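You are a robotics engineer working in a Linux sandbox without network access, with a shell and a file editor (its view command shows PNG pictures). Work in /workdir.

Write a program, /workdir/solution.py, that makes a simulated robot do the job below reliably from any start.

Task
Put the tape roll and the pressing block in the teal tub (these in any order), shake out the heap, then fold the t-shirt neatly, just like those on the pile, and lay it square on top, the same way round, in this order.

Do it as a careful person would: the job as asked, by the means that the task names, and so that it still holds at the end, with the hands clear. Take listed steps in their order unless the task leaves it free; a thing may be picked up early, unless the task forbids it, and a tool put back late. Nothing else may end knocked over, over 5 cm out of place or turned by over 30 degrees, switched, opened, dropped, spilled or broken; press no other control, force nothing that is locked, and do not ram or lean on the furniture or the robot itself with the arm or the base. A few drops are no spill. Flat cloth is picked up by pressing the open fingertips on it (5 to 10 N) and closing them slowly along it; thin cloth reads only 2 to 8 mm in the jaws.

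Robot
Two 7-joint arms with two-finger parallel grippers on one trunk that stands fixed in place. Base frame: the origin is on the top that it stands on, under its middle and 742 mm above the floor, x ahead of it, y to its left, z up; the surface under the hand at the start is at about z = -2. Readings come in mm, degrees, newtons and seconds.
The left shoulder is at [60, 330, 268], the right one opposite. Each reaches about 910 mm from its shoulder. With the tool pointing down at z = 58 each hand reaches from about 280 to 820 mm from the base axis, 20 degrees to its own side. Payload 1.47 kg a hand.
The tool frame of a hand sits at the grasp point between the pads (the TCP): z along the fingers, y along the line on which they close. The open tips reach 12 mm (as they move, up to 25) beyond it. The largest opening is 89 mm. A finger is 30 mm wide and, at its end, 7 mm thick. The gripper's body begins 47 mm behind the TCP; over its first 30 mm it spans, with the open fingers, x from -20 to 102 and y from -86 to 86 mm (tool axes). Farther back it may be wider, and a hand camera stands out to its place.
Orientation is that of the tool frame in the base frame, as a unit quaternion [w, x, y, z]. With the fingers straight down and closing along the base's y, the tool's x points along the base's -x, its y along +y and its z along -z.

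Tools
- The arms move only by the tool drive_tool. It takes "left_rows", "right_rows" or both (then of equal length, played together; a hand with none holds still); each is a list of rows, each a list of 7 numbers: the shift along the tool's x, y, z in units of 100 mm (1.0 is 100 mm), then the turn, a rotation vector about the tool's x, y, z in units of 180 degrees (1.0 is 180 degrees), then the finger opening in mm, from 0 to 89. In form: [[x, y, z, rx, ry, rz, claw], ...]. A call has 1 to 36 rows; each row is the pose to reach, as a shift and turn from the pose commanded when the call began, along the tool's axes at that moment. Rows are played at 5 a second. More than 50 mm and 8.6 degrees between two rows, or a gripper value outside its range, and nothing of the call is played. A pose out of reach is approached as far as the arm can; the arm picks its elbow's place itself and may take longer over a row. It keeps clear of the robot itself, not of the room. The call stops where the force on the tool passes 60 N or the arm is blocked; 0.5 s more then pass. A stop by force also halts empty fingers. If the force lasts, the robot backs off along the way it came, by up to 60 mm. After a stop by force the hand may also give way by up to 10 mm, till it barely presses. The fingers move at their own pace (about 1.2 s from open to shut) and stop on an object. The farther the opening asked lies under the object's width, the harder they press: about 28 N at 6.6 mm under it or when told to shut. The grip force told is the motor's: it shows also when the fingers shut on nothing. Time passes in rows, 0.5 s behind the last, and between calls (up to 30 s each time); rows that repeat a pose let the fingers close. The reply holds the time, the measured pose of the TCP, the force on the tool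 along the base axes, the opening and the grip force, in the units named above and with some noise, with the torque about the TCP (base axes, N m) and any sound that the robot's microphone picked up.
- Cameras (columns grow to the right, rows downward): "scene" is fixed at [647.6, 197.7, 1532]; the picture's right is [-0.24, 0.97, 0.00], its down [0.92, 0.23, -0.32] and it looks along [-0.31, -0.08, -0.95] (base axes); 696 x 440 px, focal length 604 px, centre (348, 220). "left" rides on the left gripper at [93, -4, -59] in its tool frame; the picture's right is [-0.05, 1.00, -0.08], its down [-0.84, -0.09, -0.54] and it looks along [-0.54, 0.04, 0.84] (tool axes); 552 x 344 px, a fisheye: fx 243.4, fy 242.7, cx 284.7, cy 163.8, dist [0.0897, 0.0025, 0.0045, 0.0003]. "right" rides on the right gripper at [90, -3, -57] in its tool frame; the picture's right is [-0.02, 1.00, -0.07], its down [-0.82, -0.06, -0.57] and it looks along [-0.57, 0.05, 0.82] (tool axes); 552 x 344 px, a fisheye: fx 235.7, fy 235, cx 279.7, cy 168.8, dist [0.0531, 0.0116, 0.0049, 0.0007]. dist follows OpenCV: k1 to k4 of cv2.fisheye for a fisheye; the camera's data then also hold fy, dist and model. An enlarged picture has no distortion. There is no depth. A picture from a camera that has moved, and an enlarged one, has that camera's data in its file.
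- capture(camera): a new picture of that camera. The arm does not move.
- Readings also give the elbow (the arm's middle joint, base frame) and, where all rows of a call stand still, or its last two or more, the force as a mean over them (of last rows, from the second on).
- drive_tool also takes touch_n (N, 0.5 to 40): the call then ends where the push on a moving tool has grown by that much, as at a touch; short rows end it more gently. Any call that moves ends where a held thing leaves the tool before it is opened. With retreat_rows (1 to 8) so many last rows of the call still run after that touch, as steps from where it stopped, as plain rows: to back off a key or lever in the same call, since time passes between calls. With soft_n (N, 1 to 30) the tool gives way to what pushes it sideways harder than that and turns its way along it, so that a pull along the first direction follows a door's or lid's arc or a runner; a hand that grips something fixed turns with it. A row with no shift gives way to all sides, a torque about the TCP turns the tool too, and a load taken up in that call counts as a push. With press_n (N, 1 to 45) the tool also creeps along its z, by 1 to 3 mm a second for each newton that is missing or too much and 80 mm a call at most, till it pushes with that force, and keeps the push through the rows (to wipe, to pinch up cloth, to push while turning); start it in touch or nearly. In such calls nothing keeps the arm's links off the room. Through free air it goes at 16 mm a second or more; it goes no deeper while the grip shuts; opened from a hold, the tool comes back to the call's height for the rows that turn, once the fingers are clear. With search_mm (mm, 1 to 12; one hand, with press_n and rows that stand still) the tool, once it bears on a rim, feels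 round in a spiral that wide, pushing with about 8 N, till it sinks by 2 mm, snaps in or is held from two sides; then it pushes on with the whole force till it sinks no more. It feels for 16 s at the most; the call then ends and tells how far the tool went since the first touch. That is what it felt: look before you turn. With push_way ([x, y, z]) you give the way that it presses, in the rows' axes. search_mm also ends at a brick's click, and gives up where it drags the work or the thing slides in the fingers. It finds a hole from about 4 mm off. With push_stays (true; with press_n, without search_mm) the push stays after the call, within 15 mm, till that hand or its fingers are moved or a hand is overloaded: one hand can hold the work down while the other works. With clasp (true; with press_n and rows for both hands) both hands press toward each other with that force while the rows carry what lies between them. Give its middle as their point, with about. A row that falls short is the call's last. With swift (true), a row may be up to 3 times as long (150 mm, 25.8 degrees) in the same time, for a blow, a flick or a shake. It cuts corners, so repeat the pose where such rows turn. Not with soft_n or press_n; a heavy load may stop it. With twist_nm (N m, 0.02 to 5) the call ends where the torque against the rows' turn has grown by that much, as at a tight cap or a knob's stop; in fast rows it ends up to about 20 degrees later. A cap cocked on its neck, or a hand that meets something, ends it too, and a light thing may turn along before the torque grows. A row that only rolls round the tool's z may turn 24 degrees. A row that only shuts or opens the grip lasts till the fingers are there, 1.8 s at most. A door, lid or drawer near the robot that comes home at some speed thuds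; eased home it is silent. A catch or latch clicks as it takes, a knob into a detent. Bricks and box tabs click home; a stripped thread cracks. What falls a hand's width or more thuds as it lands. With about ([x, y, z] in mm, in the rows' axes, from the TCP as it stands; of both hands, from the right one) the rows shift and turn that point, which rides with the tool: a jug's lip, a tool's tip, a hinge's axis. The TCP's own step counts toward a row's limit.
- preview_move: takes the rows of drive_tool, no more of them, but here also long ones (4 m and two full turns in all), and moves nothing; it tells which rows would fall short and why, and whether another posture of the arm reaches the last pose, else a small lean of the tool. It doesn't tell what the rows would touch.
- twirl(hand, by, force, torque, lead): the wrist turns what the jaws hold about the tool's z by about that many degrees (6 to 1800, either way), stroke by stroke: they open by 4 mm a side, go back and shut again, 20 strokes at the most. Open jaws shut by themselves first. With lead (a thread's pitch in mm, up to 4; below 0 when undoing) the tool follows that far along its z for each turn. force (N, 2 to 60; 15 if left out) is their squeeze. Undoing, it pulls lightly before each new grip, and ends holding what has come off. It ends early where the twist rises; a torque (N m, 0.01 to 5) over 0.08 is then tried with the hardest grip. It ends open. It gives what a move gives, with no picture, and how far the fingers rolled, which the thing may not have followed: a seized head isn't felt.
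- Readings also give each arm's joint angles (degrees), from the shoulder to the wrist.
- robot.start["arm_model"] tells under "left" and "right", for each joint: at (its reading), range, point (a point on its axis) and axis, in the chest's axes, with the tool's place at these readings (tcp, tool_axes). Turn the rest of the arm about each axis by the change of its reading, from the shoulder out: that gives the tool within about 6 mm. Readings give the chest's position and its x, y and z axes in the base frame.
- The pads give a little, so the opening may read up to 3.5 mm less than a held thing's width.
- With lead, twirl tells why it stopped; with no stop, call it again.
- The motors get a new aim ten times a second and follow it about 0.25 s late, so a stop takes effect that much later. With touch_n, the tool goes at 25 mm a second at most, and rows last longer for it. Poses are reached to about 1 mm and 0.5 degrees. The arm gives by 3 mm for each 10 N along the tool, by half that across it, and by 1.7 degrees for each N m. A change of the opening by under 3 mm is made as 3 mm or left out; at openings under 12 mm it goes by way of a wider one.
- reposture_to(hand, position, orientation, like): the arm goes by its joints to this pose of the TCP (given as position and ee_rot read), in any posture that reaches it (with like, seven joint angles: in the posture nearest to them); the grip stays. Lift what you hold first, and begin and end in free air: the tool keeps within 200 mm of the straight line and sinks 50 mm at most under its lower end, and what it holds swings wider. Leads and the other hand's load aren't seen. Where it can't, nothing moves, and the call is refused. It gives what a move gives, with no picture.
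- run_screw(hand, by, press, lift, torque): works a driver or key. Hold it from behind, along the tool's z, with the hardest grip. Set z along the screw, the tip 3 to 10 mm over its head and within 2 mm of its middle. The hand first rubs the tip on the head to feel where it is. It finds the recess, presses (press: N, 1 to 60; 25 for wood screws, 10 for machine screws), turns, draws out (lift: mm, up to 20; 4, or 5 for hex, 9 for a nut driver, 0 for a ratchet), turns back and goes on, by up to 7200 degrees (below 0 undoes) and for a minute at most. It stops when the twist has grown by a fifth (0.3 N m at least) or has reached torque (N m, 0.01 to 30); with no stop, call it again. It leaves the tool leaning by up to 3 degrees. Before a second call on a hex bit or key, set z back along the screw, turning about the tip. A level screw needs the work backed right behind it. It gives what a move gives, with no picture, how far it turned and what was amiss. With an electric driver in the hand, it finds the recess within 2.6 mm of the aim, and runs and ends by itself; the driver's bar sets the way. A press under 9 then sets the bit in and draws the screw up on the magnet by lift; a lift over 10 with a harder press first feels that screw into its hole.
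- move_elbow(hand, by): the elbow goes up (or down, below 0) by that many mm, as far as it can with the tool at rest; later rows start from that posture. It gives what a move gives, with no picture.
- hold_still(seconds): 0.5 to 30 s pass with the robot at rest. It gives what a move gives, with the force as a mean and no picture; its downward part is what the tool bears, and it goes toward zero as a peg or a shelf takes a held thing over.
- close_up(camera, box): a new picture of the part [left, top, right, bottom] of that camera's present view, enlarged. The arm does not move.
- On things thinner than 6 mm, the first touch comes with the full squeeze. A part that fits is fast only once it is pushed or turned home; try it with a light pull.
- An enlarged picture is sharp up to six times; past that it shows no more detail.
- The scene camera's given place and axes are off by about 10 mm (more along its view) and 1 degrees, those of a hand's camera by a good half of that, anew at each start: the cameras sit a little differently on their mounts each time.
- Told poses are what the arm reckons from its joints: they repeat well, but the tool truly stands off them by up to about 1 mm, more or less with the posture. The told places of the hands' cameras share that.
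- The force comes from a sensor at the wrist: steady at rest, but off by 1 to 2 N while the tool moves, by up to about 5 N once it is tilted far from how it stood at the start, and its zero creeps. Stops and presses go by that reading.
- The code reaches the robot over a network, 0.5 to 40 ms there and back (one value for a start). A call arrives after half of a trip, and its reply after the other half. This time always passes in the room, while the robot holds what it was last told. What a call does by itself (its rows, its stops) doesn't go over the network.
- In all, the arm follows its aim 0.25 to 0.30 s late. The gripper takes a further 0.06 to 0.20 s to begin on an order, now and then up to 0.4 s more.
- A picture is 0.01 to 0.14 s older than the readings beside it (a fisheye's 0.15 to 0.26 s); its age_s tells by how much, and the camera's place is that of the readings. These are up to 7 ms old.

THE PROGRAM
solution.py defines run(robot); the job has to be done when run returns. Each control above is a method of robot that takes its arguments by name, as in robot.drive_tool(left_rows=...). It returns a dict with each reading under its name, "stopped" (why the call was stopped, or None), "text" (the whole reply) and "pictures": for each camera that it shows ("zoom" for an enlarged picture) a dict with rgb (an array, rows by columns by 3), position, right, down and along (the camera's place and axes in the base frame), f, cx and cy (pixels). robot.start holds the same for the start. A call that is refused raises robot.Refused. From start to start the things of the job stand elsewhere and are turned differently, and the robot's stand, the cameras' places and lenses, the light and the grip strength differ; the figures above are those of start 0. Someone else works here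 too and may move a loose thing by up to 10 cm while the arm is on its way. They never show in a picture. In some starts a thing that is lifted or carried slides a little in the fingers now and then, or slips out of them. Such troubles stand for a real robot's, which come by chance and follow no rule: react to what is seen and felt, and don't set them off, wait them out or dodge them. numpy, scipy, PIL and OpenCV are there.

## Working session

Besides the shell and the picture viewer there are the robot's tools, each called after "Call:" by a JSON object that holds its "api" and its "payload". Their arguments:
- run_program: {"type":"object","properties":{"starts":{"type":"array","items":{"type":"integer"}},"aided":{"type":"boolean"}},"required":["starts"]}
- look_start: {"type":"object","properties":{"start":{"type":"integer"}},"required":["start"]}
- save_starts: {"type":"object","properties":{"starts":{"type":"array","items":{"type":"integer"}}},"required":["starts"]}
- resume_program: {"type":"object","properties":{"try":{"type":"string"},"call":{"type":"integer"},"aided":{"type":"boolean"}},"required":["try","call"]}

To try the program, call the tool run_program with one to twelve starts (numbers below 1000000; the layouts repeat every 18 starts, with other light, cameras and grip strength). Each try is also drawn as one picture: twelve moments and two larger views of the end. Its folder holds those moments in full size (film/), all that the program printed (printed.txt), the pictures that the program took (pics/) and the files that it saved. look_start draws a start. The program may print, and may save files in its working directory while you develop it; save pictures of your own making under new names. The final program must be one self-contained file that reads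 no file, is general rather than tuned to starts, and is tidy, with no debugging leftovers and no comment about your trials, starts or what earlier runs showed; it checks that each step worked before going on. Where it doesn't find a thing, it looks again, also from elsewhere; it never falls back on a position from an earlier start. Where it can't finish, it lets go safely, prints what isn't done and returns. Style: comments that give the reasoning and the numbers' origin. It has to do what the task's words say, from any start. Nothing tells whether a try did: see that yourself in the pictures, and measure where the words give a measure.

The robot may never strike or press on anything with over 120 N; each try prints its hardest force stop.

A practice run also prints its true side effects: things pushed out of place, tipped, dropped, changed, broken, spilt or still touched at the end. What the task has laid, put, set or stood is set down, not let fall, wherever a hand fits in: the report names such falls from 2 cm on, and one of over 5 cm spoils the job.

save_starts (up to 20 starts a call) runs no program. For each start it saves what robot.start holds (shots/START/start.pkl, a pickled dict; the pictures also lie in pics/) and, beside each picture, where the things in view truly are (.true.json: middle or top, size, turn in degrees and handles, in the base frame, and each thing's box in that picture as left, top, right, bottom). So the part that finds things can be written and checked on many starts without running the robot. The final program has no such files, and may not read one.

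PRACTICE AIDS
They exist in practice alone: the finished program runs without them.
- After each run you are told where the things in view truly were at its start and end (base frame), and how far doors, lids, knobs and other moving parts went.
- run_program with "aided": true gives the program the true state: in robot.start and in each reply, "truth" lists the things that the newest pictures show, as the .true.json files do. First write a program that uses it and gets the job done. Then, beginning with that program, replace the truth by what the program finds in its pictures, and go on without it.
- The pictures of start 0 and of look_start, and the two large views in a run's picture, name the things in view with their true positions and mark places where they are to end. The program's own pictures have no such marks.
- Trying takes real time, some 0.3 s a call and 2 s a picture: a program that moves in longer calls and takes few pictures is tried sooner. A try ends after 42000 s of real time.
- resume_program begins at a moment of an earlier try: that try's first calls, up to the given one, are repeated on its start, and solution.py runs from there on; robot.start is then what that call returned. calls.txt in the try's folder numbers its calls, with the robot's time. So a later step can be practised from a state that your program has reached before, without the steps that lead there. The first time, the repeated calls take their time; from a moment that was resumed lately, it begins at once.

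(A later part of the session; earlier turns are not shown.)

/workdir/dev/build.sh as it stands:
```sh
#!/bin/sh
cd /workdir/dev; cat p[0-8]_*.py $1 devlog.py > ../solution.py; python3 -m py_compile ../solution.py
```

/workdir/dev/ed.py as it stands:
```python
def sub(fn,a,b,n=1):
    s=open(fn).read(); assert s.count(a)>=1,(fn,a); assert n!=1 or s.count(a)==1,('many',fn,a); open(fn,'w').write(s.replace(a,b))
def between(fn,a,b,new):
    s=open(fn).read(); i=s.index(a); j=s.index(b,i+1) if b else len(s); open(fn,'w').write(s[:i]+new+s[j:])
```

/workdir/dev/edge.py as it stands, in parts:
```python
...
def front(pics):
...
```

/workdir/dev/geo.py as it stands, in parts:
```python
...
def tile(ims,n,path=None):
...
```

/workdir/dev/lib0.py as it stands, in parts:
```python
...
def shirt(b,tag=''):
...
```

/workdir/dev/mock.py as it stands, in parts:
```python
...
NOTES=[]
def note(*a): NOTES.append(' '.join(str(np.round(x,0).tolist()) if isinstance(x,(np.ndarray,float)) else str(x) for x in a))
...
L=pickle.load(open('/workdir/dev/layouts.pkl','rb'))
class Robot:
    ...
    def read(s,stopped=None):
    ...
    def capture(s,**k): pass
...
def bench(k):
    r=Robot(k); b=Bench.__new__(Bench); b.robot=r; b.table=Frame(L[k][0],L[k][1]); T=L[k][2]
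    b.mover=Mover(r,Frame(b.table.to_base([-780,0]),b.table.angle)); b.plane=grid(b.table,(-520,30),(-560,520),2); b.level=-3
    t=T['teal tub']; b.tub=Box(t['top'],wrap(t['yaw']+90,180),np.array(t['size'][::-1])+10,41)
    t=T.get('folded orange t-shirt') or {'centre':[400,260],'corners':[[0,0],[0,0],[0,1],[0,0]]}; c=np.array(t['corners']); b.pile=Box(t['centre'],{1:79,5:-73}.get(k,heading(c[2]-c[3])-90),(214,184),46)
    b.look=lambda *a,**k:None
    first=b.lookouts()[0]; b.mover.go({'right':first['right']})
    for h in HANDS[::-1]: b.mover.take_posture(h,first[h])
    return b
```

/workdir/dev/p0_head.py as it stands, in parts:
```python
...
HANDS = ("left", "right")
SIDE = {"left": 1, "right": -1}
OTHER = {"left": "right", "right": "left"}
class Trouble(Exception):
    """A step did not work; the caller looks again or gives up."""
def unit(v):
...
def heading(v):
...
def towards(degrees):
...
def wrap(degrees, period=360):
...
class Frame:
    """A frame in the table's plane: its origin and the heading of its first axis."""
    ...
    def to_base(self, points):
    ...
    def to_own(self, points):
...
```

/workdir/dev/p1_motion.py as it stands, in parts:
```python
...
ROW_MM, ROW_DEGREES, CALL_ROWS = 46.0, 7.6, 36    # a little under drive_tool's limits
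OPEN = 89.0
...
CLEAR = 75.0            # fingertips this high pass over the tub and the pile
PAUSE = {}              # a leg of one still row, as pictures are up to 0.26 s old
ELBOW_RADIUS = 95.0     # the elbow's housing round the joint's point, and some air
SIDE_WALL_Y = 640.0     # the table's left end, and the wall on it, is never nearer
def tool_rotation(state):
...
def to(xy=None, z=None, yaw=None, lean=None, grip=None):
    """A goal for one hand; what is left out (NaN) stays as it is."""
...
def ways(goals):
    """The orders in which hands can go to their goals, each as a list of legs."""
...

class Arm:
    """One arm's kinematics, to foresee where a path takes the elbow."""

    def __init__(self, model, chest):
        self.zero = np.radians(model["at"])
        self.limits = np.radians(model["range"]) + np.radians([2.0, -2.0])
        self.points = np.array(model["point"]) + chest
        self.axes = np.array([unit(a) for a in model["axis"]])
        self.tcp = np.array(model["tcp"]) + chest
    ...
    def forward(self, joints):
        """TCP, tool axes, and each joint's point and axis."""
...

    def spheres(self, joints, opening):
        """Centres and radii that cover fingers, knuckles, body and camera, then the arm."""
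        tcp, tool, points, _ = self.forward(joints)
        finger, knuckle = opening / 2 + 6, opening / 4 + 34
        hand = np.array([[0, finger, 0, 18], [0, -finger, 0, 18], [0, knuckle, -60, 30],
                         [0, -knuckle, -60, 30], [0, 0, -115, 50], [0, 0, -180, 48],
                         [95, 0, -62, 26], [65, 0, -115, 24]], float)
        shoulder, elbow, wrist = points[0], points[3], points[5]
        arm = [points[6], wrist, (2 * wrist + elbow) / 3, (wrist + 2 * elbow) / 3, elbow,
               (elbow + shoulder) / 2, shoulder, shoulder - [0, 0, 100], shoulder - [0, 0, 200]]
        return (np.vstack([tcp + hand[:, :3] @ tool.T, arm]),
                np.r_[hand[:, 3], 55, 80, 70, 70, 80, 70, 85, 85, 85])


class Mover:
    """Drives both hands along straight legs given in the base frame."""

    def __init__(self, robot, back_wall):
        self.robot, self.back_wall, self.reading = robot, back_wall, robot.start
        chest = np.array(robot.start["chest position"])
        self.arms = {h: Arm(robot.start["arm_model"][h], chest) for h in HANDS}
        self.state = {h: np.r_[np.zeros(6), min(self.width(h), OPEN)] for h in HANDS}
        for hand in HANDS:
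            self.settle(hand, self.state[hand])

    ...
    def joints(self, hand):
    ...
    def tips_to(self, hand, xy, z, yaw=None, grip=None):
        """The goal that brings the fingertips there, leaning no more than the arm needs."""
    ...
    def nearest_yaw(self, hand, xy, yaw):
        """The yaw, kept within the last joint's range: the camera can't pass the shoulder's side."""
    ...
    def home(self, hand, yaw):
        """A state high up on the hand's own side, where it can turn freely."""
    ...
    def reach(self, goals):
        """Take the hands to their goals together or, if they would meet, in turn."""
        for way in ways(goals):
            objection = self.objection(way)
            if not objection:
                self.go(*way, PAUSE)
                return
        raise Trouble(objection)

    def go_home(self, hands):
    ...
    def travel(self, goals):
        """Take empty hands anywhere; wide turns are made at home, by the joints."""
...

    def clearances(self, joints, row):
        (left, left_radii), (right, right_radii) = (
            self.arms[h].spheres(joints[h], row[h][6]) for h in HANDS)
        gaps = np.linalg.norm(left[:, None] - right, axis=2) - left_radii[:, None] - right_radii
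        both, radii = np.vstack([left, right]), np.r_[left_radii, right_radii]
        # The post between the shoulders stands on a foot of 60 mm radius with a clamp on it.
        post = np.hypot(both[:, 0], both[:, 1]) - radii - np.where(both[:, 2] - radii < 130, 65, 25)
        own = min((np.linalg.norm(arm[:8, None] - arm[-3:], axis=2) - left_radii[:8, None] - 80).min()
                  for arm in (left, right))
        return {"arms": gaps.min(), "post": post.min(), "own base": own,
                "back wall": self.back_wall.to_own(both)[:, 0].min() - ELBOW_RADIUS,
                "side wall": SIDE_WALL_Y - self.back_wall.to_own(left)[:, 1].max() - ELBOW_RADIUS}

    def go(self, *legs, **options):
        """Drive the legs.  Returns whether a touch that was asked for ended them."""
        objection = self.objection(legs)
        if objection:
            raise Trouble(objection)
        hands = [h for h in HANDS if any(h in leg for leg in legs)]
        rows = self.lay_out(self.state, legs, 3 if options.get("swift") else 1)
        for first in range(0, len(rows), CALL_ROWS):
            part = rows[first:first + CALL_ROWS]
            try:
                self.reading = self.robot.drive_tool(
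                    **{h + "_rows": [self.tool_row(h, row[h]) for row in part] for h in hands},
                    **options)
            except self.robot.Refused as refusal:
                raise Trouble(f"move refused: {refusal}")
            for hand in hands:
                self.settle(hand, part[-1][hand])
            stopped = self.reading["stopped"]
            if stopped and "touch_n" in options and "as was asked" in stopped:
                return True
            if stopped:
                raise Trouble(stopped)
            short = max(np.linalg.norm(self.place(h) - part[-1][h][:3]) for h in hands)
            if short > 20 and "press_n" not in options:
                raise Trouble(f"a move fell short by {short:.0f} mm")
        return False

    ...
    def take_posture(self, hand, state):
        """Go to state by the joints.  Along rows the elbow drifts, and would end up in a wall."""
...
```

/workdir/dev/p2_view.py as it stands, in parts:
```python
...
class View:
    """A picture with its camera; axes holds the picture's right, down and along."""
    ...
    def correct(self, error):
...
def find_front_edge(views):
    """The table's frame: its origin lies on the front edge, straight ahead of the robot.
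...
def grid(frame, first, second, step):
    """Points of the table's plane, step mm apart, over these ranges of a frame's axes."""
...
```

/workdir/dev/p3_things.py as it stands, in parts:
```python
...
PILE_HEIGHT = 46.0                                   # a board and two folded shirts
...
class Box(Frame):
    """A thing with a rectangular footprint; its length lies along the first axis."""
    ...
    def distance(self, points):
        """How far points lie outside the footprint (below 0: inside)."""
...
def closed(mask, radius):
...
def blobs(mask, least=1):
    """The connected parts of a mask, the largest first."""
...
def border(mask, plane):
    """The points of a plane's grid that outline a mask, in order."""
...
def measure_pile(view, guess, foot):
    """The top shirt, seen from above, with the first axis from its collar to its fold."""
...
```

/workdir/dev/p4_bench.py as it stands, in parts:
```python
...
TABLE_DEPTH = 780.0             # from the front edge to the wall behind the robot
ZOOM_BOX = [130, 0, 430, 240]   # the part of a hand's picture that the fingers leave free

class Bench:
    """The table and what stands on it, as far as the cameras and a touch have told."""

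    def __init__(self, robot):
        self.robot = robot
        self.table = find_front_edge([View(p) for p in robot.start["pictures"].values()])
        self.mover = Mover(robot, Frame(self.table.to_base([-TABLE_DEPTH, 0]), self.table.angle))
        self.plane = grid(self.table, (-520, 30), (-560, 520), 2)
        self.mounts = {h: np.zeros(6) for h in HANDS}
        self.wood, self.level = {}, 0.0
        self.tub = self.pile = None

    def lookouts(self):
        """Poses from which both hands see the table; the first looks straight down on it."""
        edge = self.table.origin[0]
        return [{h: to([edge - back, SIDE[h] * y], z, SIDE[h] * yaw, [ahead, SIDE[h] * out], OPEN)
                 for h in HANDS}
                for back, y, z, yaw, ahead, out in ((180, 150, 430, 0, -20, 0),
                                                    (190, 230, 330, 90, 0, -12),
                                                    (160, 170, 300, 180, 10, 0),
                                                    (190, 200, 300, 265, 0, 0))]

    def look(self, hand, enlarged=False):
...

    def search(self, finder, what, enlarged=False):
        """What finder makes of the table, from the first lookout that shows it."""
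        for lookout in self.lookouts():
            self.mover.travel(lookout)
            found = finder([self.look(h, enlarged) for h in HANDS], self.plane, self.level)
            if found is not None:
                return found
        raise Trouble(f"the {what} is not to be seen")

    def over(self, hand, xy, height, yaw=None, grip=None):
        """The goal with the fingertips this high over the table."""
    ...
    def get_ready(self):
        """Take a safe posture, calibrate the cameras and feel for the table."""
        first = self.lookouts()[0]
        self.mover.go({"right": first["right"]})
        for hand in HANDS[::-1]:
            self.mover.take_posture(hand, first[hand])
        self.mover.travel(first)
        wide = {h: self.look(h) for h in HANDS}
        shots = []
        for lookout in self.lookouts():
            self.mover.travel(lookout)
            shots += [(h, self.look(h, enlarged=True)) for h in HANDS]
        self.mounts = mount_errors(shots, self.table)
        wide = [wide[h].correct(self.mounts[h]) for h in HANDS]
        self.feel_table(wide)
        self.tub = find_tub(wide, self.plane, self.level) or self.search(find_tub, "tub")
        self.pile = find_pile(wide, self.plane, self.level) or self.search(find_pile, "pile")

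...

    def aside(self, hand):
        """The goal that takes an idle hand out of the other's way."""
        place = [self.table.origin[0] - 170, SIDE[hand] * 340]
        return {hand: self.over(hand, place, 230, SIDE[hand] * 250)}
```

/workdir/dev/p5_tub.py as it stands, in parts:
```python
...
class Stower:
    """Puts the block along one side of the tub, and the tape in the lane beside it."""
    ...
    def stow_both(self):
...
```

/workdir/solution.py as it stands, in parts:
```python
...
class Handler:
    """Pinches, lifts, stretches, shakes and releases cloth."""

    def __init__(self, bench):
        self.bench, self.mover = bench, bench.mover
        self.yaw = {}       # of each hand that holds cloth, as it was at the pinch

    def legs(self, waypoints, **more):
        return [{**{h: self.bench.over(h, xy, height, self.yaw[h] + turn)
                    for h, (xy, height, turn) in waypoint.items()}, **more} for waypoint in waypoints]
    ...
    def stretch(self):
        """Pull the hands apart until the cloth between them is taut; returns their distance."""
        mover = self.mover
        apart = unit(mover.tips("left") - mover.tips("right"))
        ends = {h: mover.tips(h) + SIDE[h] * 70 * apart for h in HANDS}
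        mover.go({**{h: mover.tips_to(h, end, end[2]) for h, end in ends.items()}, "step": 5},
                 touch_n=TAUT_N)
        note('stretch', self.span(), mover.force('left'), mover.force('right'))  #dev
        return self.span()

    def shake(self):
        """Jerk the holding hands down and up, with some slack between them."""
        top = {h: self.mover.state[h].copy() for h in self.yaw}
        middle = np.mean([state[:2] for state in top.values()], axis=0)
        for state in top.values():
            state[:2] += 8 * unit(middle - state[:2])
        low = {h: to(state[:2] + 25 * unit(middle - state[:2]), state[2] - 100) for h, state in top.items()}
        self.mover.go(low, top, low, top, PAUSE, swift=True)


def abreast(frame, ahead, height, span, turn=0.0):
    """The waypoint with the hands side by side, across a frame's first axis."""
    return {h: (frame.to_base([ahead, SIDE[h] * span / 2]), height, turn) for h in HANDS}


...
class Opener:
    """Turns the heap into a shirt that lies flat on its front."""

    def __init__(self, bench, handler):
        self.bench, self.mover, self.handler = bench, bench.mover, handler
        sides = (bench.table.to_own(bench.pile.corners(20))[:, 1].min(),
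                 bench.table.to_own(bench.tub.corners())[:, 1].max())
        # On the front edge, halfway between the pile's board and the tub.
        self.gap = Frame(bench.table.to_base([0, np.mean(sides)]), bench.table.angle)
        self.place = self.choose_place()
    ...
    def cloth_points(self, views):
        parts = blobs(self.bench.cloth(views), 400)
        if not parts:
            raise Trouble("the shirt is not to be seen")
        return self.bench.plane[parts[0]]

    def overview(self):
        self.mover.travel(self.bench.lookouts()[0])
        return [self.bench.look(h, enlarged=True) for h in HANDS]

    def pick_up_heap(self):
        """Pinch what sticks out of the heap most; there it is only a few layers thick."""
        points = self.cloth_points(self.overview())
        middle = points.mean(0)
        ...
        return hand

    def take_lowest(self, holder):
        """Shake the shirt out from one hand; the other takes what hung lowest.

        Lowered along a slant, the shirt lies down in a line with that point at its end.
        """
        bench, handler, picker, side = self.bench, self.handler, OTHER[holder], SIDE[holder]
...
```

```bash
cd /workdir/dev; mkdir -p old; cp p*.py old/; python3 - <<'E'
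from ed import *
# --- bench
sub('p4_bench.py','''        self.table = find_front_edge([View(p) for p in robot.start["pictures"].values()])
        self.mover = Mover(robot, Frame(self.table.to_base([-TABLE_DEPTH, 0]), self.table.angle))
        self.plane = grid(self.table, (-520, 30), (-560, 520), 2)
''','''        self.mover = Mover(robot)
        self.set_table(Frame([FARTHEST_EDGE, 0], 0))
''')
sub('p4_bench.py','''    def lookouts(self):''','''    def set_table(self, table):
        self.table = table
        self.plane = grid(table, (-570, 30), (-560, 520), 2)
        self.mover.back_wall = Frame(table.to_base([-TABLE_DEPTH, 0]), table.angle)

    def lookouts(self):''')
sub('p4_bench.py','''ZOOM_BOX =''','''FARTHEST_EDGE = 620.0           # with the robot's back at that wall: the safe guess to begin with
ZOOM_BOX =''')
sub('p4_bench.py','''        wide = [wide[h]''','''        self.set_table(find_front_edge([view.correct(self.mounts[h]) for h, view in shots]))
        wide = [wide[h]''')
# --- mover
sub('p1_motion.py','''    def __init__(self, robot, back_wall):
        self.robot, self.back_wall, self.reading = robot, back_wall, robot.start
''','''    def __init__(self, robot):
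        self.robot, self.reading = robot, robot.start
        self.back_wall = None
        self.obstacles = {}     # name: (footprint, z of its top)
''')
sub('p1_motion.py','''        return {"arms": gaps.min(),''','''        things = {name: (np.hypot(np.maximum(box.distance(both), 0), np.maximum(both[:, 2] - top, 0)) - radii).min()
                  for name, (box, top) in self.obstacles.items()}
        return {**things, "arms": gaps.min(),''')
E
cat > p6_cloth.py <<'E'
# ---------------------------------------------------------------- handling cloth
#
# A spot is a point on the cloth's edge and the way that leads outward from there.
# A waypoint maps each holding hand to (xy, height over the table, turn since the pinch).

PINCH_N = 7.0       # the middle of the advised 5 to 10 N
TAUT_N = 3.0        # the least pull that stands out of the force sensor's errors
BITE = 26.0         # so much cloth goes into a pinch; a pleat that small springs flat again


class Handler:
    """Pinches, lifts, stretches, shakes and releases cloth."""

    def __init__(self, bench):
        self.bench, self.mover = bench, bench.mover
        self.yaw = {}       # of each hand that holds cloth, as it was at the pinch

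    def legs(self, waypoints, **more):
        return [{**{h: self.bench.over(h, xy, height, self.yaw[h] + turn)
                    for h, (xy, height, turn) in waypoint.items()}, **more} for waypoint in waypoints]

    def carry(self, *waypoints, step=ROW_MM):
        self.mover.go(*self.legs(waypoints, step=step))
        self.check_grip()

    def check_grip(self):
        if min(self.mover.width(h) for h in self.yaw) < 1:
            raise Trouble("there is no cloth in the jaws")

    def grips(self, hand, held, outward):
        """The ways to close the jaws on a point, as (cost, yaw); across the cloth's edge is best."""
        lean, found = self.bench.over(hand, held, 0)[4:6], []
        for off in range(-540, 541, 10):
            yaw = heading(outward) + 90 + off
            # Both tips have to meet the table, however the hand leans.
            if self.mover.nearest_yaw(hand, held, yaw) == yaw and abs(lean @ towards(yaw + 90)) < 3:
                found.append((abs(wrap(off, 180)) ** 2 / 10 + 0.05 * abs(yaw - SIDE[hand] * 250), yaw))
        return found

    def plan(self, choices, route, bite, thickness):
        """Choose spots and grips from which the route can be driven.

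        Returns where the hands start, their legs down to the cloth, and where the jaws meet.
        """
        bench, mover, objection = self.bench, self.mover, "there is no way to pinch there"
        holding, opening, options = dict(self.yaw), bite + 10, []
        for extra, spots in choices:
            held = {h: edge - bite * outward for h, (edge, outward) in spots.items()}
            for grips in product(*(self.grips(h, held[h], spots[h][1]) for h in spots)):
                costs, yaws = zip(*grips)
                options.append((extra + sum(costs), spots, held, dict(zip(spots, yaws))))
        empty = [] if holding else HANDS        # while one hand holds, the other is near already
        for cost, spots, held, yaws in sorted(options, key=lambda option: option[0])[:600]:
            self.yaw = {**holding, **yaws}
            middles = {h: held[h] + opening / 2 * along_jaws(yaws[h], spots[h][1]) for h in spots}
            above, down = ({h: bench.over(h, middles[h], height, yaws[h], opening) for h in spots}
                           for height in (CLEAR + thickness, thickness + 5))
            shut = {h: bench.over(h, held[h], thickness + 5, grip=0) for h in spots}
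            after = [down, shut, *self.legs(route(held))]
            start = {h: mover.home(h, self.yaw.get(h, SIDE[h] * 250)) for h in empty}
            idle = {h: bench.aside(h)[h] for h in empty if h not in spots}
            objection = mover.glance([{**idle, **down}, *after[1:]])
            for way in [] if objection else ways(above):
                objection = mover.objection([idle, *way, *after], start)
                if not objection:
                    note('plan', round(cost), {h: round(y) for h, y in yaws.items()})  #dev
                    return start, [idle, *way, down], {h: held[h] - middles[h] for h in spots}, held
                note('objection', objection)  #dev
        self.yaw = holding
        raise Trouble(objection)

    def pinch(self, choices, route=lambda held: [], bite=BITE, thickness=4):
        """Pinch at the best of these (cost, {hand: spot}); returns the route's waypoints from there.

        The inner finger stays put, so that it doesn't drag the whole shirt along.
        """
        mover = self.mover
        start, legs, shifts, held = self.plan(choices, route, bite, thickness)
        if start:
            mover.go_home(start)
        for hand, state in start.items():
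            mover.take_posture(hand, state)
        mover.go(*legs)
        shut = {h: to(mover.state[h][:2] + shift, grip=0) for h, shift in shifts.items()}
        mover.go({"rows": 3}, {**shut, "rows": 5, "ease": True}, press_n=PINCH_N)
        note('pinch', {h: mover.width(h) for h in held})  #dev
        self.check_grip()
        return route(held)

    def release(self, outward, sweep=0.0):
        """Open toward the cloth's free edge; a sweep that way unrolls the pleat."""
        mover, hands, self.yaw = self.mover, list(self.yaw), {}
        opened_at = {h: mover.state[h][:2] + 12 * along_jaws(mover.state[h][3], outward) for h in hands}
        mover.go({**{h: to(opened_at[h], grip=mover.width(h) + 24) for h in hands}, "rows": 3},
                 {**{h: to(opened_at[h] + sweep * outward) for h in hands}, "step": 12},
                 {**{h: to(z=mover.state[h][2] + 50) for h in hands}, "step": 25})

    def span(self):
        return float(np.linalg.norm(self.mover.tips("left") - self.mover.tips("right")))

    def stretch(self):
        """Pull the hands apart until the cloth between them is taut; returns their distance."""
        mover = self.mover
        apart = unit(mover.tips("left") - mover.tips("right")) * (530 - self.span()) / 2
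        ends = {h: mover.tips(h) + SIDE[h] * apart for h in HANDS}
        mover.go({**{h: mover.tips_to(h, end, end[2]) for h, end in ends.items()}, "step": 5},
                 touch_n=TAUT_N)
        note('stretch', self.span())  #dev
        self.check_grip()
        return self.span()

    def shake(self):
        """Jerk the holding hands down and up, with some slack between them."""
        top = {h: self.mover.state[h].copy() for h in self.yaw}
        middle = np.mean([state[:2] for state in top.values()], axis=0)
        for state in top.values():
            state[:2] += 8 * unit(middle - state[:2])
        low = {h: to(state[:2] + 25 * unit(middle - state[:2]), state[2] - 100) for h, state in top.items()}
        self.mover.go(low, top, low, top, PAUSE, swift=True)


def along_jaws(yaw, outward):
    """The line on which the jaws close, pointing outward."""
    return towards(heading(outward) + wrap(yaw + 90 - heading(outward), 180))


def abreast(frame, ahead, height, span, turn=0.0):
    """The waypoint with the hands side by side, across a frame's first axis."""
    return {h: (frame.to_base([ahead, SIDE[h] * span / 2]), height, turn) for h in HANDS}


# ---------------------------------------------------------------- seeing the shirt
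#
# The shirt's own frame has its origin in the middle of the hem and points to the collar.

# Hem corner, armpit, the sleeve's two corners, shoulder and collar, measured on the flat shirt.
HALF_SHIRT = np.array([[0, 156], [253, 156], [250, 195], [325, 243], [390, 135], [415, 68], [430, 53]], float)
HEM, LENGTH = 2 * HALF_SHIRT[0, 1], HALF_SHIRT[-1, 0]


def shirt_outline():
    half = np.vstack([np.linspace(a, b, 7) for a, b in zip(HALF_SHIRT, HALF_SHIRT[1:])])
    return np.vstack([half, half[::-1] * [1, -1]])


class Cloth:
    """The loose shirt as seen from above: the points that it covers, and its outline."""

    def __init__(self, bench, views, height=4):
        parts = blobs(bench.cloth(views, height), 400)
        if not parts:
            raise Trouble("the shirt is not to be seen")
        whole = closed(parts[0], 2)
        self.points, self.outline = bench.plane[whole], border(whole, bench.plane)
        # The white print leaves holes of some 3000 square mm in the red.
        self.shows_print = (whole & ~parts[0]).sum() * 4 > 1000
        note('cloth', len(self.points) * 4, (whole & ~parts[0]).sum() * 4)  #dev

    def corner(self, scores):
        """The spot at the point with the best score."""
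        tip = self.points[np.argmax(scores)]
        return tip, unit(tip - self.points[np.linalg.norm(self.points - tip, axis=1) < 40].mean(0))

    def hem(self):
        """A straight edge of the hem's length between two square corners: its frame and length."""
        line, best = self.outline[::2], (-np.inf, None)
        twice, gaps = np.vstack([line, line]), np.linalg.norm(line[:, None] - line, axis=2)
        back, ahead = np.roll(line, 14, 0) - line, np.roll(line, -14, 0) - line      # about 60 mm
        sharp = np.linalg.norm(back + ahead, axis=1) / np.linalg.norm(back - ahead, axis=1)
        corners = (sharp > 0.5) & (sharp == ndimage.maximum_filter1d(sharp, 15, mode="wrap"))
        for a, b in np.argwhere((np.abs(gaps - HEM) < 0.13 * HEM) & corners & corners[:, None]):
            edge = twice[a:b + len(line) * (b < a) + 1]
            frame = Frame((line[a] + line[b]) / 2, heading(line[b] - line[a]) + 90)
            if frame.to_own(self.points.mean(0))[0] < 0:
                frame = Frame(frame.origin, frame.angle + 180)
            bend = np.abs(frame.to_own(edge)[:, 0]).max()
            square = min(unit(back[a]) @ frame.axes[0], unit(ahead[b]) @ frame.axes[0])
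            score = 100 * square - bend - abs(gaps[a, b] - HEM) / 2
            if bend < 22 and square > 0.75 and score > best[0]:
                best = (score, (frame, gaps[a, b]))
        return best[1]

    def extent(self, frame, axis, sign, places):
        """How far the cloth reaches along one of a frame's axes, at these places on the other."""
        own = frame.to_own(self.points)
        return np.array([sign * np.max(sign * own[np.abs(own[:, 1 - axis] - place) < 4, axis], initial=-999)
                         for place in places])

    def side(self, frame, sign, first, last):
        """The line of one long side: its place at the hem, its slope and how ragged it is."""
        places = np.linspace(first, last, 15)
        reach = self.extent(frame, 1, sign, places)
        slope, start = np.polyfit(places, reach, 1)
        return np.array([start, slope, np.abs(start + slope * places - reach).max()])

    def squared(self, frame, middle):
        """The frame moved onto a middle line (as side gives it) and to the hem; and the length."""
        frame = Frame(frame.to_base([0, middle[0]]), frame.angle + np.degrees(np.arctan(middle[1])))
        across = np.arange(-70, 71, 7)
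        hem = np.median(self.extent(frame, 0, -1, across))
        return Frame(frame.to_base([hem, 0]), frame.angle), self.extent(frame, 0, 1, across).max() - hem

    def spread(self):
        """The shirt's frame and width if its body lies flat and whole, else None."""
        hem = self.hem()
        if hem is None:
            return None
        left, right = (self.side(hem[0], sign, 50, 200) for sign in (1, -1))
        frame, length = self.squared(hem[0], (left + right) / 2)
        widths = (left - right)[0] + (left - right)[1] * np.array([50, 200])
        shoulders = length - self.extent(frame, 0, 1, [-125, -85, 85, 125])
        note('spread', frame.origin, frame.angle, length, widths, left[2], right[2], shoulders)  #dev
        if np.abs(widths - HEM).max() < 28 and max(left[2], right[2]) < 14 \
                and abs(length - LENGTH) < 45 and shoulders.max() < 70:
            return frame, widths.mean()
        return None


E
cat > p7_open.py <<'E'
# ---------------------------------------------------------------- shaking out

class Opener:
    """Turns the heap into a shirt that lies flat on its front."""

    def __init__(self, bench, handler):
        self.bench, self.mover, self.handler = bench, bench.mover, handler
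        sides = (bench.table.to_own(bench.pile.corners(15))[:, 1].min(),
                 bench.table.to_own(bench.tub.corners())[:, 1].max())
        # On the front edge, halfway between the pile's board and the tub.
        self.gap = Frame(bench.table.to_base([0, np.mean(sides)]), bench.table.angle)
        self.gap_width = sides[0] - sides[1]
        self.place = self.choose_place()
        note('gap', self.gap.origin, np.array(sides), 'place', self.place.origin, self.place.angle)  #dev

    def choose_place(self):
        """Where the flat shirt, and the fingers that fold it, have most room."""
        bench, outline, best = self.bench, shirt_outline(), (-np.inf, None)
        body = np.clip(outline, [0, -HEM / 2], [LENGTH, HEM / 2])
        fingers = [[0, 145], [0, -145], [25, 165], [25, -165], [315, 200], [315, -200]]
        shoulders = np.array([arm.points[0][:2] for arm in self.mover.arms.values()])
        for x, y, angle in product(range(100, 260, 10), range(-120, 60, 10), range(-28, 13, 4)):
            place = Frame([x, y], angle)
            cloth, spots = place.to_base(outline), place.to_base(fingers)
            room = np.array([bench.pile.distance(place.to_base(body)).min() - 5,
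                             bench.pile.distance(cloth).min() + 15, bench.tub.distance(cloth).min() + 20,
                             bench.pile.distance(spots).min() - 25, bench.tub.distance(spots).min() - 20,
                             5 - bench.table.to_own(cloth)[:, 0].max(), -place.to_own([0, 0])[0] - 115,
                             np.linalg.norm(spots[:, None] - shoulders, axis=2).min() - 160])
            score = -np.exp(-room / 15).sum() - 0.005 * abs(angle)
            if score > best[0]:
                best = (score, place)
        return best[1]

    def pick_up(self, cloth):
        """Pinch what sticks out of the heap most; there it is only a few layers thick."""
        bench, points, choices = self.bench, cloth.points, []
        room = np.minimum.reduce([bench.pile.distance(points) - 55, bench.tub.distance(points) - 45,
                                  points[:, 0] - 150, -bench.table.to_own(points)[:, 0] - 15])
        scores = np.linalg.norm(points - points.mean(0), axis=1) + 2 * np.minimum(room, 0)
        for rank in range(3):
            spot = cloth.corner(scores)
            choices += [(25 * rank - 0.02 * SIDE[h] * spot[0][1], {h: spot}) for h in HANDS]
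            scores = scores - 100 * (np.linalg.norm(points - spot[0], axis=1) < 60)
        self.handler.pinch(choices, bite=42, thickness=20)
        return next(iter(self.handler.yaw))

    def draw_onto_table(self, waypoint, watchers):
        """Raise the hands from this waypoint until the shirt's far end has come well onto the table."""
        for _ in range(5):
            cloth = Cloth(self.bench, [self.bench.look(h) for h in watchers])
            overhang = self.gap.to_own(cloth.points)[:, 0].max() + 25
            if overhang < 0:
                return cloth, waypoint
            waypoint = {h: (xy, height + 25 + overhang, turn) for h, (xy, height, turn) in waypoint.items()}
            self.handler.carry(waypoint)
        raise Trouble("the shirt still hangs over the table's edge")

    def take_lowest(self, holder, height):
        """Shake the shirt out from one hand; the other takes what hung lowest.

        Drawn in over the table's edge, the shirt stays taut, with that point at its end.
        """
        bench, handler, picker, side = self.bench, self.handler, OTHER[holder], SIDE[holder]
        handler.yaw[holder] = side * 230
        middle = self.gap.to_base([-200, side * 20])
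        handler.carry({holder: ((self.mover.tips(holder)[:2] + middle) / 2, 220, 0)}, {holder: (middle, 520, 0)})
        self.mover.take_posture(holder, self.mover.state[holder])
        handler.shake()
        inner = {holder: (self.gap.to_base([max(-390, 170 - self.gap.origin[0]), 20 + side * 30]), height, 0)}
        handler.carry({holder: (self.gap.to_base([55, 0]), 420, 0)}, {holder: (self.gap.to_base([45, 0]), 220, 0)},
                      inner)
        self.mover.reach({picker: bench.over(picker, self.gap.to_base([-90, -side * 110]), 220, -side * 260, 55)})
        cloth, _ = self.draw_onto_table(inner, [picker])
        apex = inner[holder][0] - 120 * self.gap.axes[0]       # where the held point would lie
        scores = np.linalg.norm(cloth.points - apex, axis=1) + self.gap.to_own(cloth.points)[:, 0]
        handler.pinch([(0, {picker: cloth.corner(scores)})], bite=32)

    def let_go(self, hand, goal):
        del self.handler.yaw[hand]
        self.mover.go({hand: to(grip=55), "rows": 4}, {hand: goal})

    def show_lower_edge(self):
        """Stretch and shake the shirt between both hands, and lay what hangs lowest on the table."""
        handler, gap = self.handler, self.gap
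        handler.yaw = {h: SIDE[h] * 260 for h in HANDS}
        tips = {h: self.mover.tips(h) for h in HANDS}
        # The hands swing round each other, as they may stand one behind the other.
        halfway = Frame((tips["left"] + tips["right"]) / 2,
                        gap.angle + wrap(heading(tips["left"] - tips["right"]) - 90 - gap.angle) / 2)
        span = max(handler.span(), 260)
        handler.carry(abreast(halfway, 30, 260, span - 20), abreast(gap, -130, 370, span))
        span = handler.stretch()
        handler.shake()
        last = abreast(gap, -240, 160, min(span - 30, 410))
        handler.carry(abreast(gap, 30, 340, span - 20), abreast(gap, 10, 260, span - 20), last, step=40)
        return self.draw_onto_table(last, HANDS)

    def shake_out(self, cloth):
        """From any heap to a shirt whose hem lies flat at the front.

        Two hand-overs to the lowest point end at a hem corner and the opposite
        sleeve.  Between them the free sleeve hangs lowest, nearer to the hem's
        hand, and once that hand has taken it, the hem hangs level.
        """
        bench, handler, gap = self.bench, self.handler, self.gap
        first = self.pick_up(cloth)
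        self.take_lowest(first, 170)
        self.let_go(first, bench.aside(first)[first])
        self.take_lowest(OTHER[first], 280)
        for attempt in range(4):
            cloth, waypoint = self.show_lower_edge()
            if cloth.hem() or attempt == 3:
                break
            tip, _ = cloth.corner(gap.to_own(cloth.points)[:, 0])
            hand = "left" if gap.to_own(tip)[1] > 0 else "right"
            note('lowest', tip, gap.to_own(tip))  #dev
            handler.carry(abreast(gap, -270, waypoint[hand][1] - 60, 280))
            self.let_go(hand, bench.over(hand, tip + [0, SIDE[hand] * 70], 220))
            cloth = Cloth(bench, [bench.look(hand)])
            handler.pinch([(0, {hand: cloth.corner(gap.to_own(cloth.points)[:, 0])})], bite=32)
        near = max(-330, 170 - gap.origin[0])
        handler.carry(abreast(gap, near + 20, 90, 270), abreast(gap, near, 35, min(270, self.gap_width - 90)), step=35)
        handler.release(-gap.axes[0])

    def take_hem(self, hem, frame, path):
        """Pinch both hem corners; returns the waypoints for a path (ahead, height) along a frame."""
        edge, length = hem
        # If the hem lies lengthways, the left hand takes its near end: turn_over counts on that.
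        across = edge.axes[1] * np.sign(edge.axes[1] @ towards(self.gap.angle + 125))
        spots = {h: (edge.origin + SIDE[h] * (length / 2 - 16) * across, -edge.axes[0]) for h in HANDS}
        turn = wrap(frame.angle + 90 - heading(across))
        return self.handler.pinch([(0, spots)], lambda held: [abreast(frame, *point, length - 28, turn) for point in path])

    def lay_flat(self, hem):
        """Shake the shirt by its hem and draw it in over the table's edge, which smooths it."""
        edge = -self.bench.table.to_own(self.place.origin)[0] / (self.place.axes[0] @ self.gap.axes[0])
        out = min(edge, LENGTH + 30) + 65
        up, *down = self.take_hem(hem, self.place, [(280, 440), (out, 410), (out, 240), (out - 170, 120),
                                                    (BITE + 50, 60), (BITE, 8)])
        self.handler.carry(up)
        self.handler.shake()
        self.handler.carry(*down, step=38)
        self.handler.release(-self.place.axes[0], BITE)

    def turn_over(self, hem):
        """Lay the hem lengthways, so that the hands can swap corners: that turns the shirt over."""
        across = Frame(self.gap.to_base([-190, 0]), self.gap.angle - 90)
        end = max(-130, 70 - self.gap_width / 2)
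        self.handler.carry(*self.take_hem(hem, across, [(30, 440), (end + 210, 400), (end + 150, 130),
                                                        (end + 50, 35), (end, 8)]), step=38)
        self.handler.release(-across.axes[0], BITE)

    def open_out(self):
        """Look and act until the shirt lies face down at its place; returns its frame and width."""
        by_hem = 4      # steps by the hem since the last shaking out; so the heap is shaken first
        for _ in range(12):
            try:
                cloth = Cloth(self.bench, self.bench.overview())
                hem, spread = cloth.hem(), cloth.spread()
                note('STAGE', by_hem, hem and (hem[0].origin.round(), round(hem[0].angle), round(hem[1])), bool(spread), cloth.shows_print)  #dev
                placed = spread and abs(wrap(spread[0].angle - self.place.angle)) < 15 \
                    and np.linalg.norm(spread[0].origin - self.place.origin) < 45
                by_hem += 1
                if placed and not cloth.shows_print:
                    return spread
                if hem is None or by_hem > 4:
                    by_hem = 0
                    self.shake_out(cloth)
                elif placed:
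                    self.turn_over(hem)
                else:
                    self.lay_flat(hem)
            except Trouble as trouble:
                print("Trying again to open out the shirt:", trouble)
                note('TROUBLE', trouble)  #dev
                self.put_down()
        raise Trouble("the shirt does not come to lie flat")

    def put_down(self):
        """Lower whatever cloth is still held onto the middle of the table, and let go."""
        handler, mover = self.handler, self.mover
        holding = [h for h in HANDS if mover.state[h][6] == 0 and mover.width(h) >= 1]
        handler.yaw = {h: mover.state[h][3] for h in holding[:1]}
        idle = [h for h in HANDS if h not in handler.yaw]
        mover.go({**{h: to(grip=min(mover.width(h) + 25, OPEN)) for h in idle}, "rows": 3})
        mover.go_home(idle)
        for hand in list(handler.yaw):
            mover.travel(self.bench.aside(OTHER[hand]))
            middle = self.gap.to_base([-200, 0])
            handler.yaw[hand] = mover.nearest_yaw(hand, middle, handler.yaw[hand])
            handler.carry({hand: (middle, 480, 0)}, {hand: (middle, 70, 0)})
            handler.release(self.gap.axes[0])


E
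cat > p8_fold.py <<'E'
# ---------------------------------------------------------------- folding and stacking

SIDE_BEND, CROSS_BEND = 20.0, 35.0      # the cloth that the round of a fold takes up
# A fold's path as (way across, height), in radii: flatter than a half circle, so it doesn't pull.
ARC = ((0.6, 0.45), (0.0, 0.8), (-0.6, 0.5), (-1.0, 0.0))


class Folder:
    """Folds the sides onto the back and the collar onto the hem, and stacks the packet."""

    def __init__(self, bench, handler):
        self.bench, self.mover, self.handler = bench, bench.mover, handler

    def see_pile(self):
        """Measure the pile's top shirt from straight above."""
        bench = self.bench
        for yaw in (180, 230, 130):
            above = bench.pile.origin + 45 * towards(yaw)
            self.mover.travel({"left": bench.over("left", above, 260, yaw, OPEN), **bench.aside("right")})
            pile = measure_pile(bench.look("left"), bench.pile, bench.level)
            if pile:
                note('pile', pile.origin, pile.angle, pile.size)  #dev
                return pile
            bench.pile = bench.search(find_pile, "pile")
        raise Trouble("the pile can't be made out")

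    def fold_side(self, cloth, frame, sign, line):
        """Turn over what lies beyond the line on one side, by the hem corner and the sleeve."""
        outward, own = sign * frame.axes[1], frame.to_own(cloth.points) * [1, sign]
        corner = (frame.to_base([22, np.median(cloth.extent(frame, 1, sign, [14, 22, 30]))]), outward)
        sleeve, choices = own[own[:, 0] > 240], []
        # If the tub or the pile is too near the sleeve's end, a pinch farther in does as well.
        for inward in (0, 15, 30, 45, 60):
            reach = sleeve[:, 1].max() - 3 - inward
            middle = np.median(sleeve[np.abs(sleeve[:, 1] - reach + BITE / 2) < 5, 0])
            choices += [(inward, {hand: corner, OTHER[hand]: (frame.to_base([middle, sign * reach]), outward)})
                        for hand in HANDS]

        def route(held):
            waypoints = [{} for _ in ARC]
            for hand, (along, out) in zip(held, frame.to_own(list(held.values())) * [1, sign]):
                pivot = line + SIDE_BEND / 2
                for waypoint, (across, up) in zip(waypoints, ARC):
                    waypoint[hand] = (frame.to_base([along, sign * (pivot + across * (out - pivot))]),
                                      14 + up * (out - line + 8), 0)
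            return waypoints

        self.handler.carry(*self.handler.pinch(choices, route), step=25)
        self.handler.release(-outward, VAR['side_sweep'])

    def fold_sides(self, frame, width, wanted):
        """Returns the strip: its cloth, frame, length and width."""
        bench = self.bench
        self.fold_side(Cloth(bench, bench.overview()), frame, 1, wanted / 2)
        cloth = Cloth(bench, bench.overview())
        frame, _ = cloth.squared(frame, cloth.side(frame, -1, 50, 200) + [width / 2, 0, 0])
        first = cloth.side(frame, 1, 30, 360)
        note('STAGE first', first * [1, 400, 1])  #dev
        # Half of the first fold's error is made up, which keeps the collar near the middle too.
        error = first[0] + first[1] * LENGTH / 2 - wanted / 2
        self.fold_side(cloth, frame, -1, wanted / 2 - np.clip(error / 2, -4, 8))
        cloth = Cloth(bench, bench.overview(), 8)
        left, right = (cloth.side(frame, sign, 30, 360) for sign in (1, -1))
        frame, length = cloth.squared(frame, (left + right) / 2)
        widths = (left - right)[0] + (left - right)[1] * np.array([0, length])
        note('STAGE strip', left * [1, 400, 1], right * [1, 400, 1], length, widths)  #dev
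        return cloth, frame, length, widths.mean()

    def fold_across(self, cloth, frame, length, width, wanted):
        """Take the shoulders over to the hem; returns how far they are to overlap it."""
        apart = width / 2 - 20
        ends = cloth.extent(frame, 0, 1, [apart, -apart])
        spots = {h: (frame.to_base([end, SIDE[h] * apart]), frame.axes[0]) for h, end in zip(HANDS, ends)}
        overlap = np.clip(2 * wanted + CROSS_BEND - 2 * length + ends.mean(), 0, 15)
        bite = VAR['cross_bite']
        pivot = (ends.mean() - overlap) / 2

        def route(held):
            return [{h: (frame.to_base([pivot + across * (end - bite - pivot), SIDE[h] * apart]),
                         22 + up * (end - bite - pivot), 0) for h, end in zip(HANDS, ends)} for across, up in ARC]

        self.handler.carry(*self.handler.pinch([(0, spots)], route, bite, 8), step=25)
        self.handler.release(-frame.axes[0], VAR['cross_sweep'])
        return overlap

    def stack(self, frame, overlap):
        """Lift the packet by its open end, which pins all layers, and lay it on the pile fold first."""
        bench, pile = self.bench, self.see_pile()
        cloth = Cloth(bench, bench.overview(), 15)
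        left, right = (cloth.side(frame, sign, 30, 150) for sign in (1, -1))
        frame, length = cloth.squared(frame, (left + right) / 2)
        apart = (left - right) @ [1, 40, 0] / 2 - 22
        note('STAGE packet', frame.origin, frame.angle, left * [1, 200, 1], right * [1, 200, 1], length)  #dev
        ends = cloth.extent(frame, 0, -1, [apart, -apart])
        spots = {h: (frame.to_base([end, SIDE[h] * apart]), -frame.axes[0]) for h, end in zip(HANDS, ends)}
        goal, turn = Frame(pile.to_base([-length / 2 + 4, 0]), pile.angle), wrap(pile.angle - frame.angle)

        def route(held):
            own = {h: frame.to_own(xy) for h, xy in held.items()}
            hanging = length - np.mean([along for along, _ in own.values()])
            lift = [{h: (frame.to_base(own[h] + [hanging * ahead, 0]), height, 0) for h in HANDS}
                    for ahead, height in ((0.25, 0.6 * hanging), (0.8, hanging + PILE_HEIGHT + 45))]
            return lift + [{h: (goal.to_base(own[h] + [(hanging + 25) * ahead, 0]),
                                PILE_HEIGHT + 8 + hanging * up, turn) for h in HANDS}
                           for ahead, up in ((1, 1.2), (1, 1), (0.62, 0.82), (0.3, 0.55), (0.1, 0.25), (0, 0))]

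        way = self.handler.pinch([(0, spots)], route, VAR['packet_bite'] + overlap, 16)
        self.handler.carry(*way[:3], step=25)
        bench.robot.capture(camera='scene'); bench.look('left'); bench.look('right')  #dev
        self.handler.carry(*way[3:], step=20)
        self.handler.release(-goal.axes[0])
        self.see_pile()
        bench.overview()  #dev

    def fold_and_stack(self, frame, width):
        length_wanted, width_wanted = self.see_pile().size - 8
        cloth, frame, length, width = self.fold_sides(frame, width, width_wanted)
        self.stack(frame, self.fold_across(cloth, frame, length, width, length_wanted))


E
cat > e9.py <<'E'
import random
VAR=dict(side_sweep=20,cross_bite=38,cross_sweep=20,packet_bite=34)
def run(robot):
    rnd=random.Random(str(robot.start['right_position'])); VAR.update({k:rnd.choice(v) for k,v in dict(side_sweep=[0,20],cross_bite=[30,42],cross_sweep=[0,22],packet_bite=[30,42]).items()})
    note('var',VAR)
    b=Bench(robot); b.get_ready(); Stower(b).stow_both(); b.keep_clear()
    hd=Handler(b); op=Opener(b,hd)
    Folder(b,hd).fold_and_stack(*op.open_out())
E
python3 - <<'E'
from ed import *
sub('p4_bench.py','''    def search(self''','''    def overview(self):
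        """Sharp views of the table's middle, from above."""
        self.mover.travel(self.lookouts()[0])
        return [self.look(h, enlarged=True) for h in HANDS]

    def search(self''')
sub('p4_bench.py','''    def aside(self''','''    def keep_clear(self):
        """From now on, no hand may come near the tub or the pile."""
        self.mover.obstacles = {name: (box, self.level + box.height)
                                for name, box in (("tub", self.tub), ("pile", self.pile))}

    def aside(self''')
sub('p1_motion.py','''    def clearances(self''','''    def glance(self, legs):
        """A quick objection to these legs, from their ends alone."""
        now = self.state
        for leg in legs:
            now = {h: np.where(np.isnan(leg[h]), now[h], leg[h]) if h in leg else now[h] for h in HANDS}
            if any(self.nearest_yaw(h, now[h], now[h][3]) != now[h][3] for h in HANDS if h in leg):
                return "a wrist can't turn that far"
            (left, radii), (right, _) = (hand_spheres(now[h][:3], tool_rotation(now[h]).as_matrix(), now[h][6])
                                         for h in HANDS)
            for what, air in self.air_round(left, right, radii).items():
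                if air < 0:
                    return f"{what} too close at {[now[h][:4].round() for h in HANDS]}"
        return None

    def air_round(self, left, right, radii):
        """The room that both arms' spheres leave to each other and to all else."""
        gaps = np.linalg.norm(left[:, None] - right, axis=2) - radii[:, None] - radii
        both, radii = np.vstack([left, right]), np.tile(radii, 2)
        # The post between the shoulders stands on a foot of 60 mm radius with a clamp on it.
        post = np.hypot(both[:, 0], both[:, 1]) - radii - np.where(both[:, 2] - radii < 130, 65, 25)
        air = {"arms": gaps.min(), "post": post.min()}
        for name, (box, top) in self.obstacles.items():
            air[name] = (np.hypot(np.maximum(box.distance(both), 0), np.maximum(both[:, 2] - top, 0)) - radii).min()
        return air

    def clearances(self''')
s=open('p1_motion.py').read(); a=s.index('    def clearances'); b=s.index('    def go(self')
s=s[:a]+'''    def clearances(self, joints, row):
        (left, radii), (right, _) = (self.arms[h].spheres(joints[h], row[h][6]) for h in HANDS)
        own = min((np.linalg.norm(arm[:8, None] - arm[-3:], axis=2) - radii[:8, None] - 80).min()
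                  for arm in (left, right))
        return {**self.air_round(left, right, radii), "own base": own,
                "back wall": self.back_wall.to_own([left, right])[..., 0].min() - ELBOW_RADIUS,
                "side wall": SIDE_WALL_Y - self.back_wall.to_own(left)[:, 1].max() - ELBOW_RADIUS}

'''+s[b:]
a=s.index('    def spheres'); b=s.index('class Mover')
s=s[:a]+'''    def spheres(self, joints, opening):
        """Centres and radii that cover the hand, then the arm down to its base."""
        tcp, tool, points, _ = self.forward(joints)
        hand, radii = hand_spheres(tcp, tool, opening)
        shoulder, elbow, wrist = points[0], points[3], points[5]
        arm = [points[6], wrist, (2 * wrist + elbow) / 3, (wrist + 2 * elbow) / 3, elbow,
               (elbow + shoulder) / 2, shoulder, shoulder - [0, 0, 100], shoulder - [0, 0, 200]]
        return np.vstack([hand, arm]), np.r_[radii, 55, 80, 70, 70, 80, 70, 85, 85, 85]


'''+s[b:]
s=s.replace('''class Arm:''','''def hand_spheres(tcp, tool, opening):
    """Centres and radii that cover a hand's fingers, knuckles, body and camera."""
    finger, knuckle = opening / 2 + 3, opening / 4 + 34
    spheres = np.array([[0, finger, 0, 18], [0, -finger, 0, 18], [0, knuckle, -60, 30],
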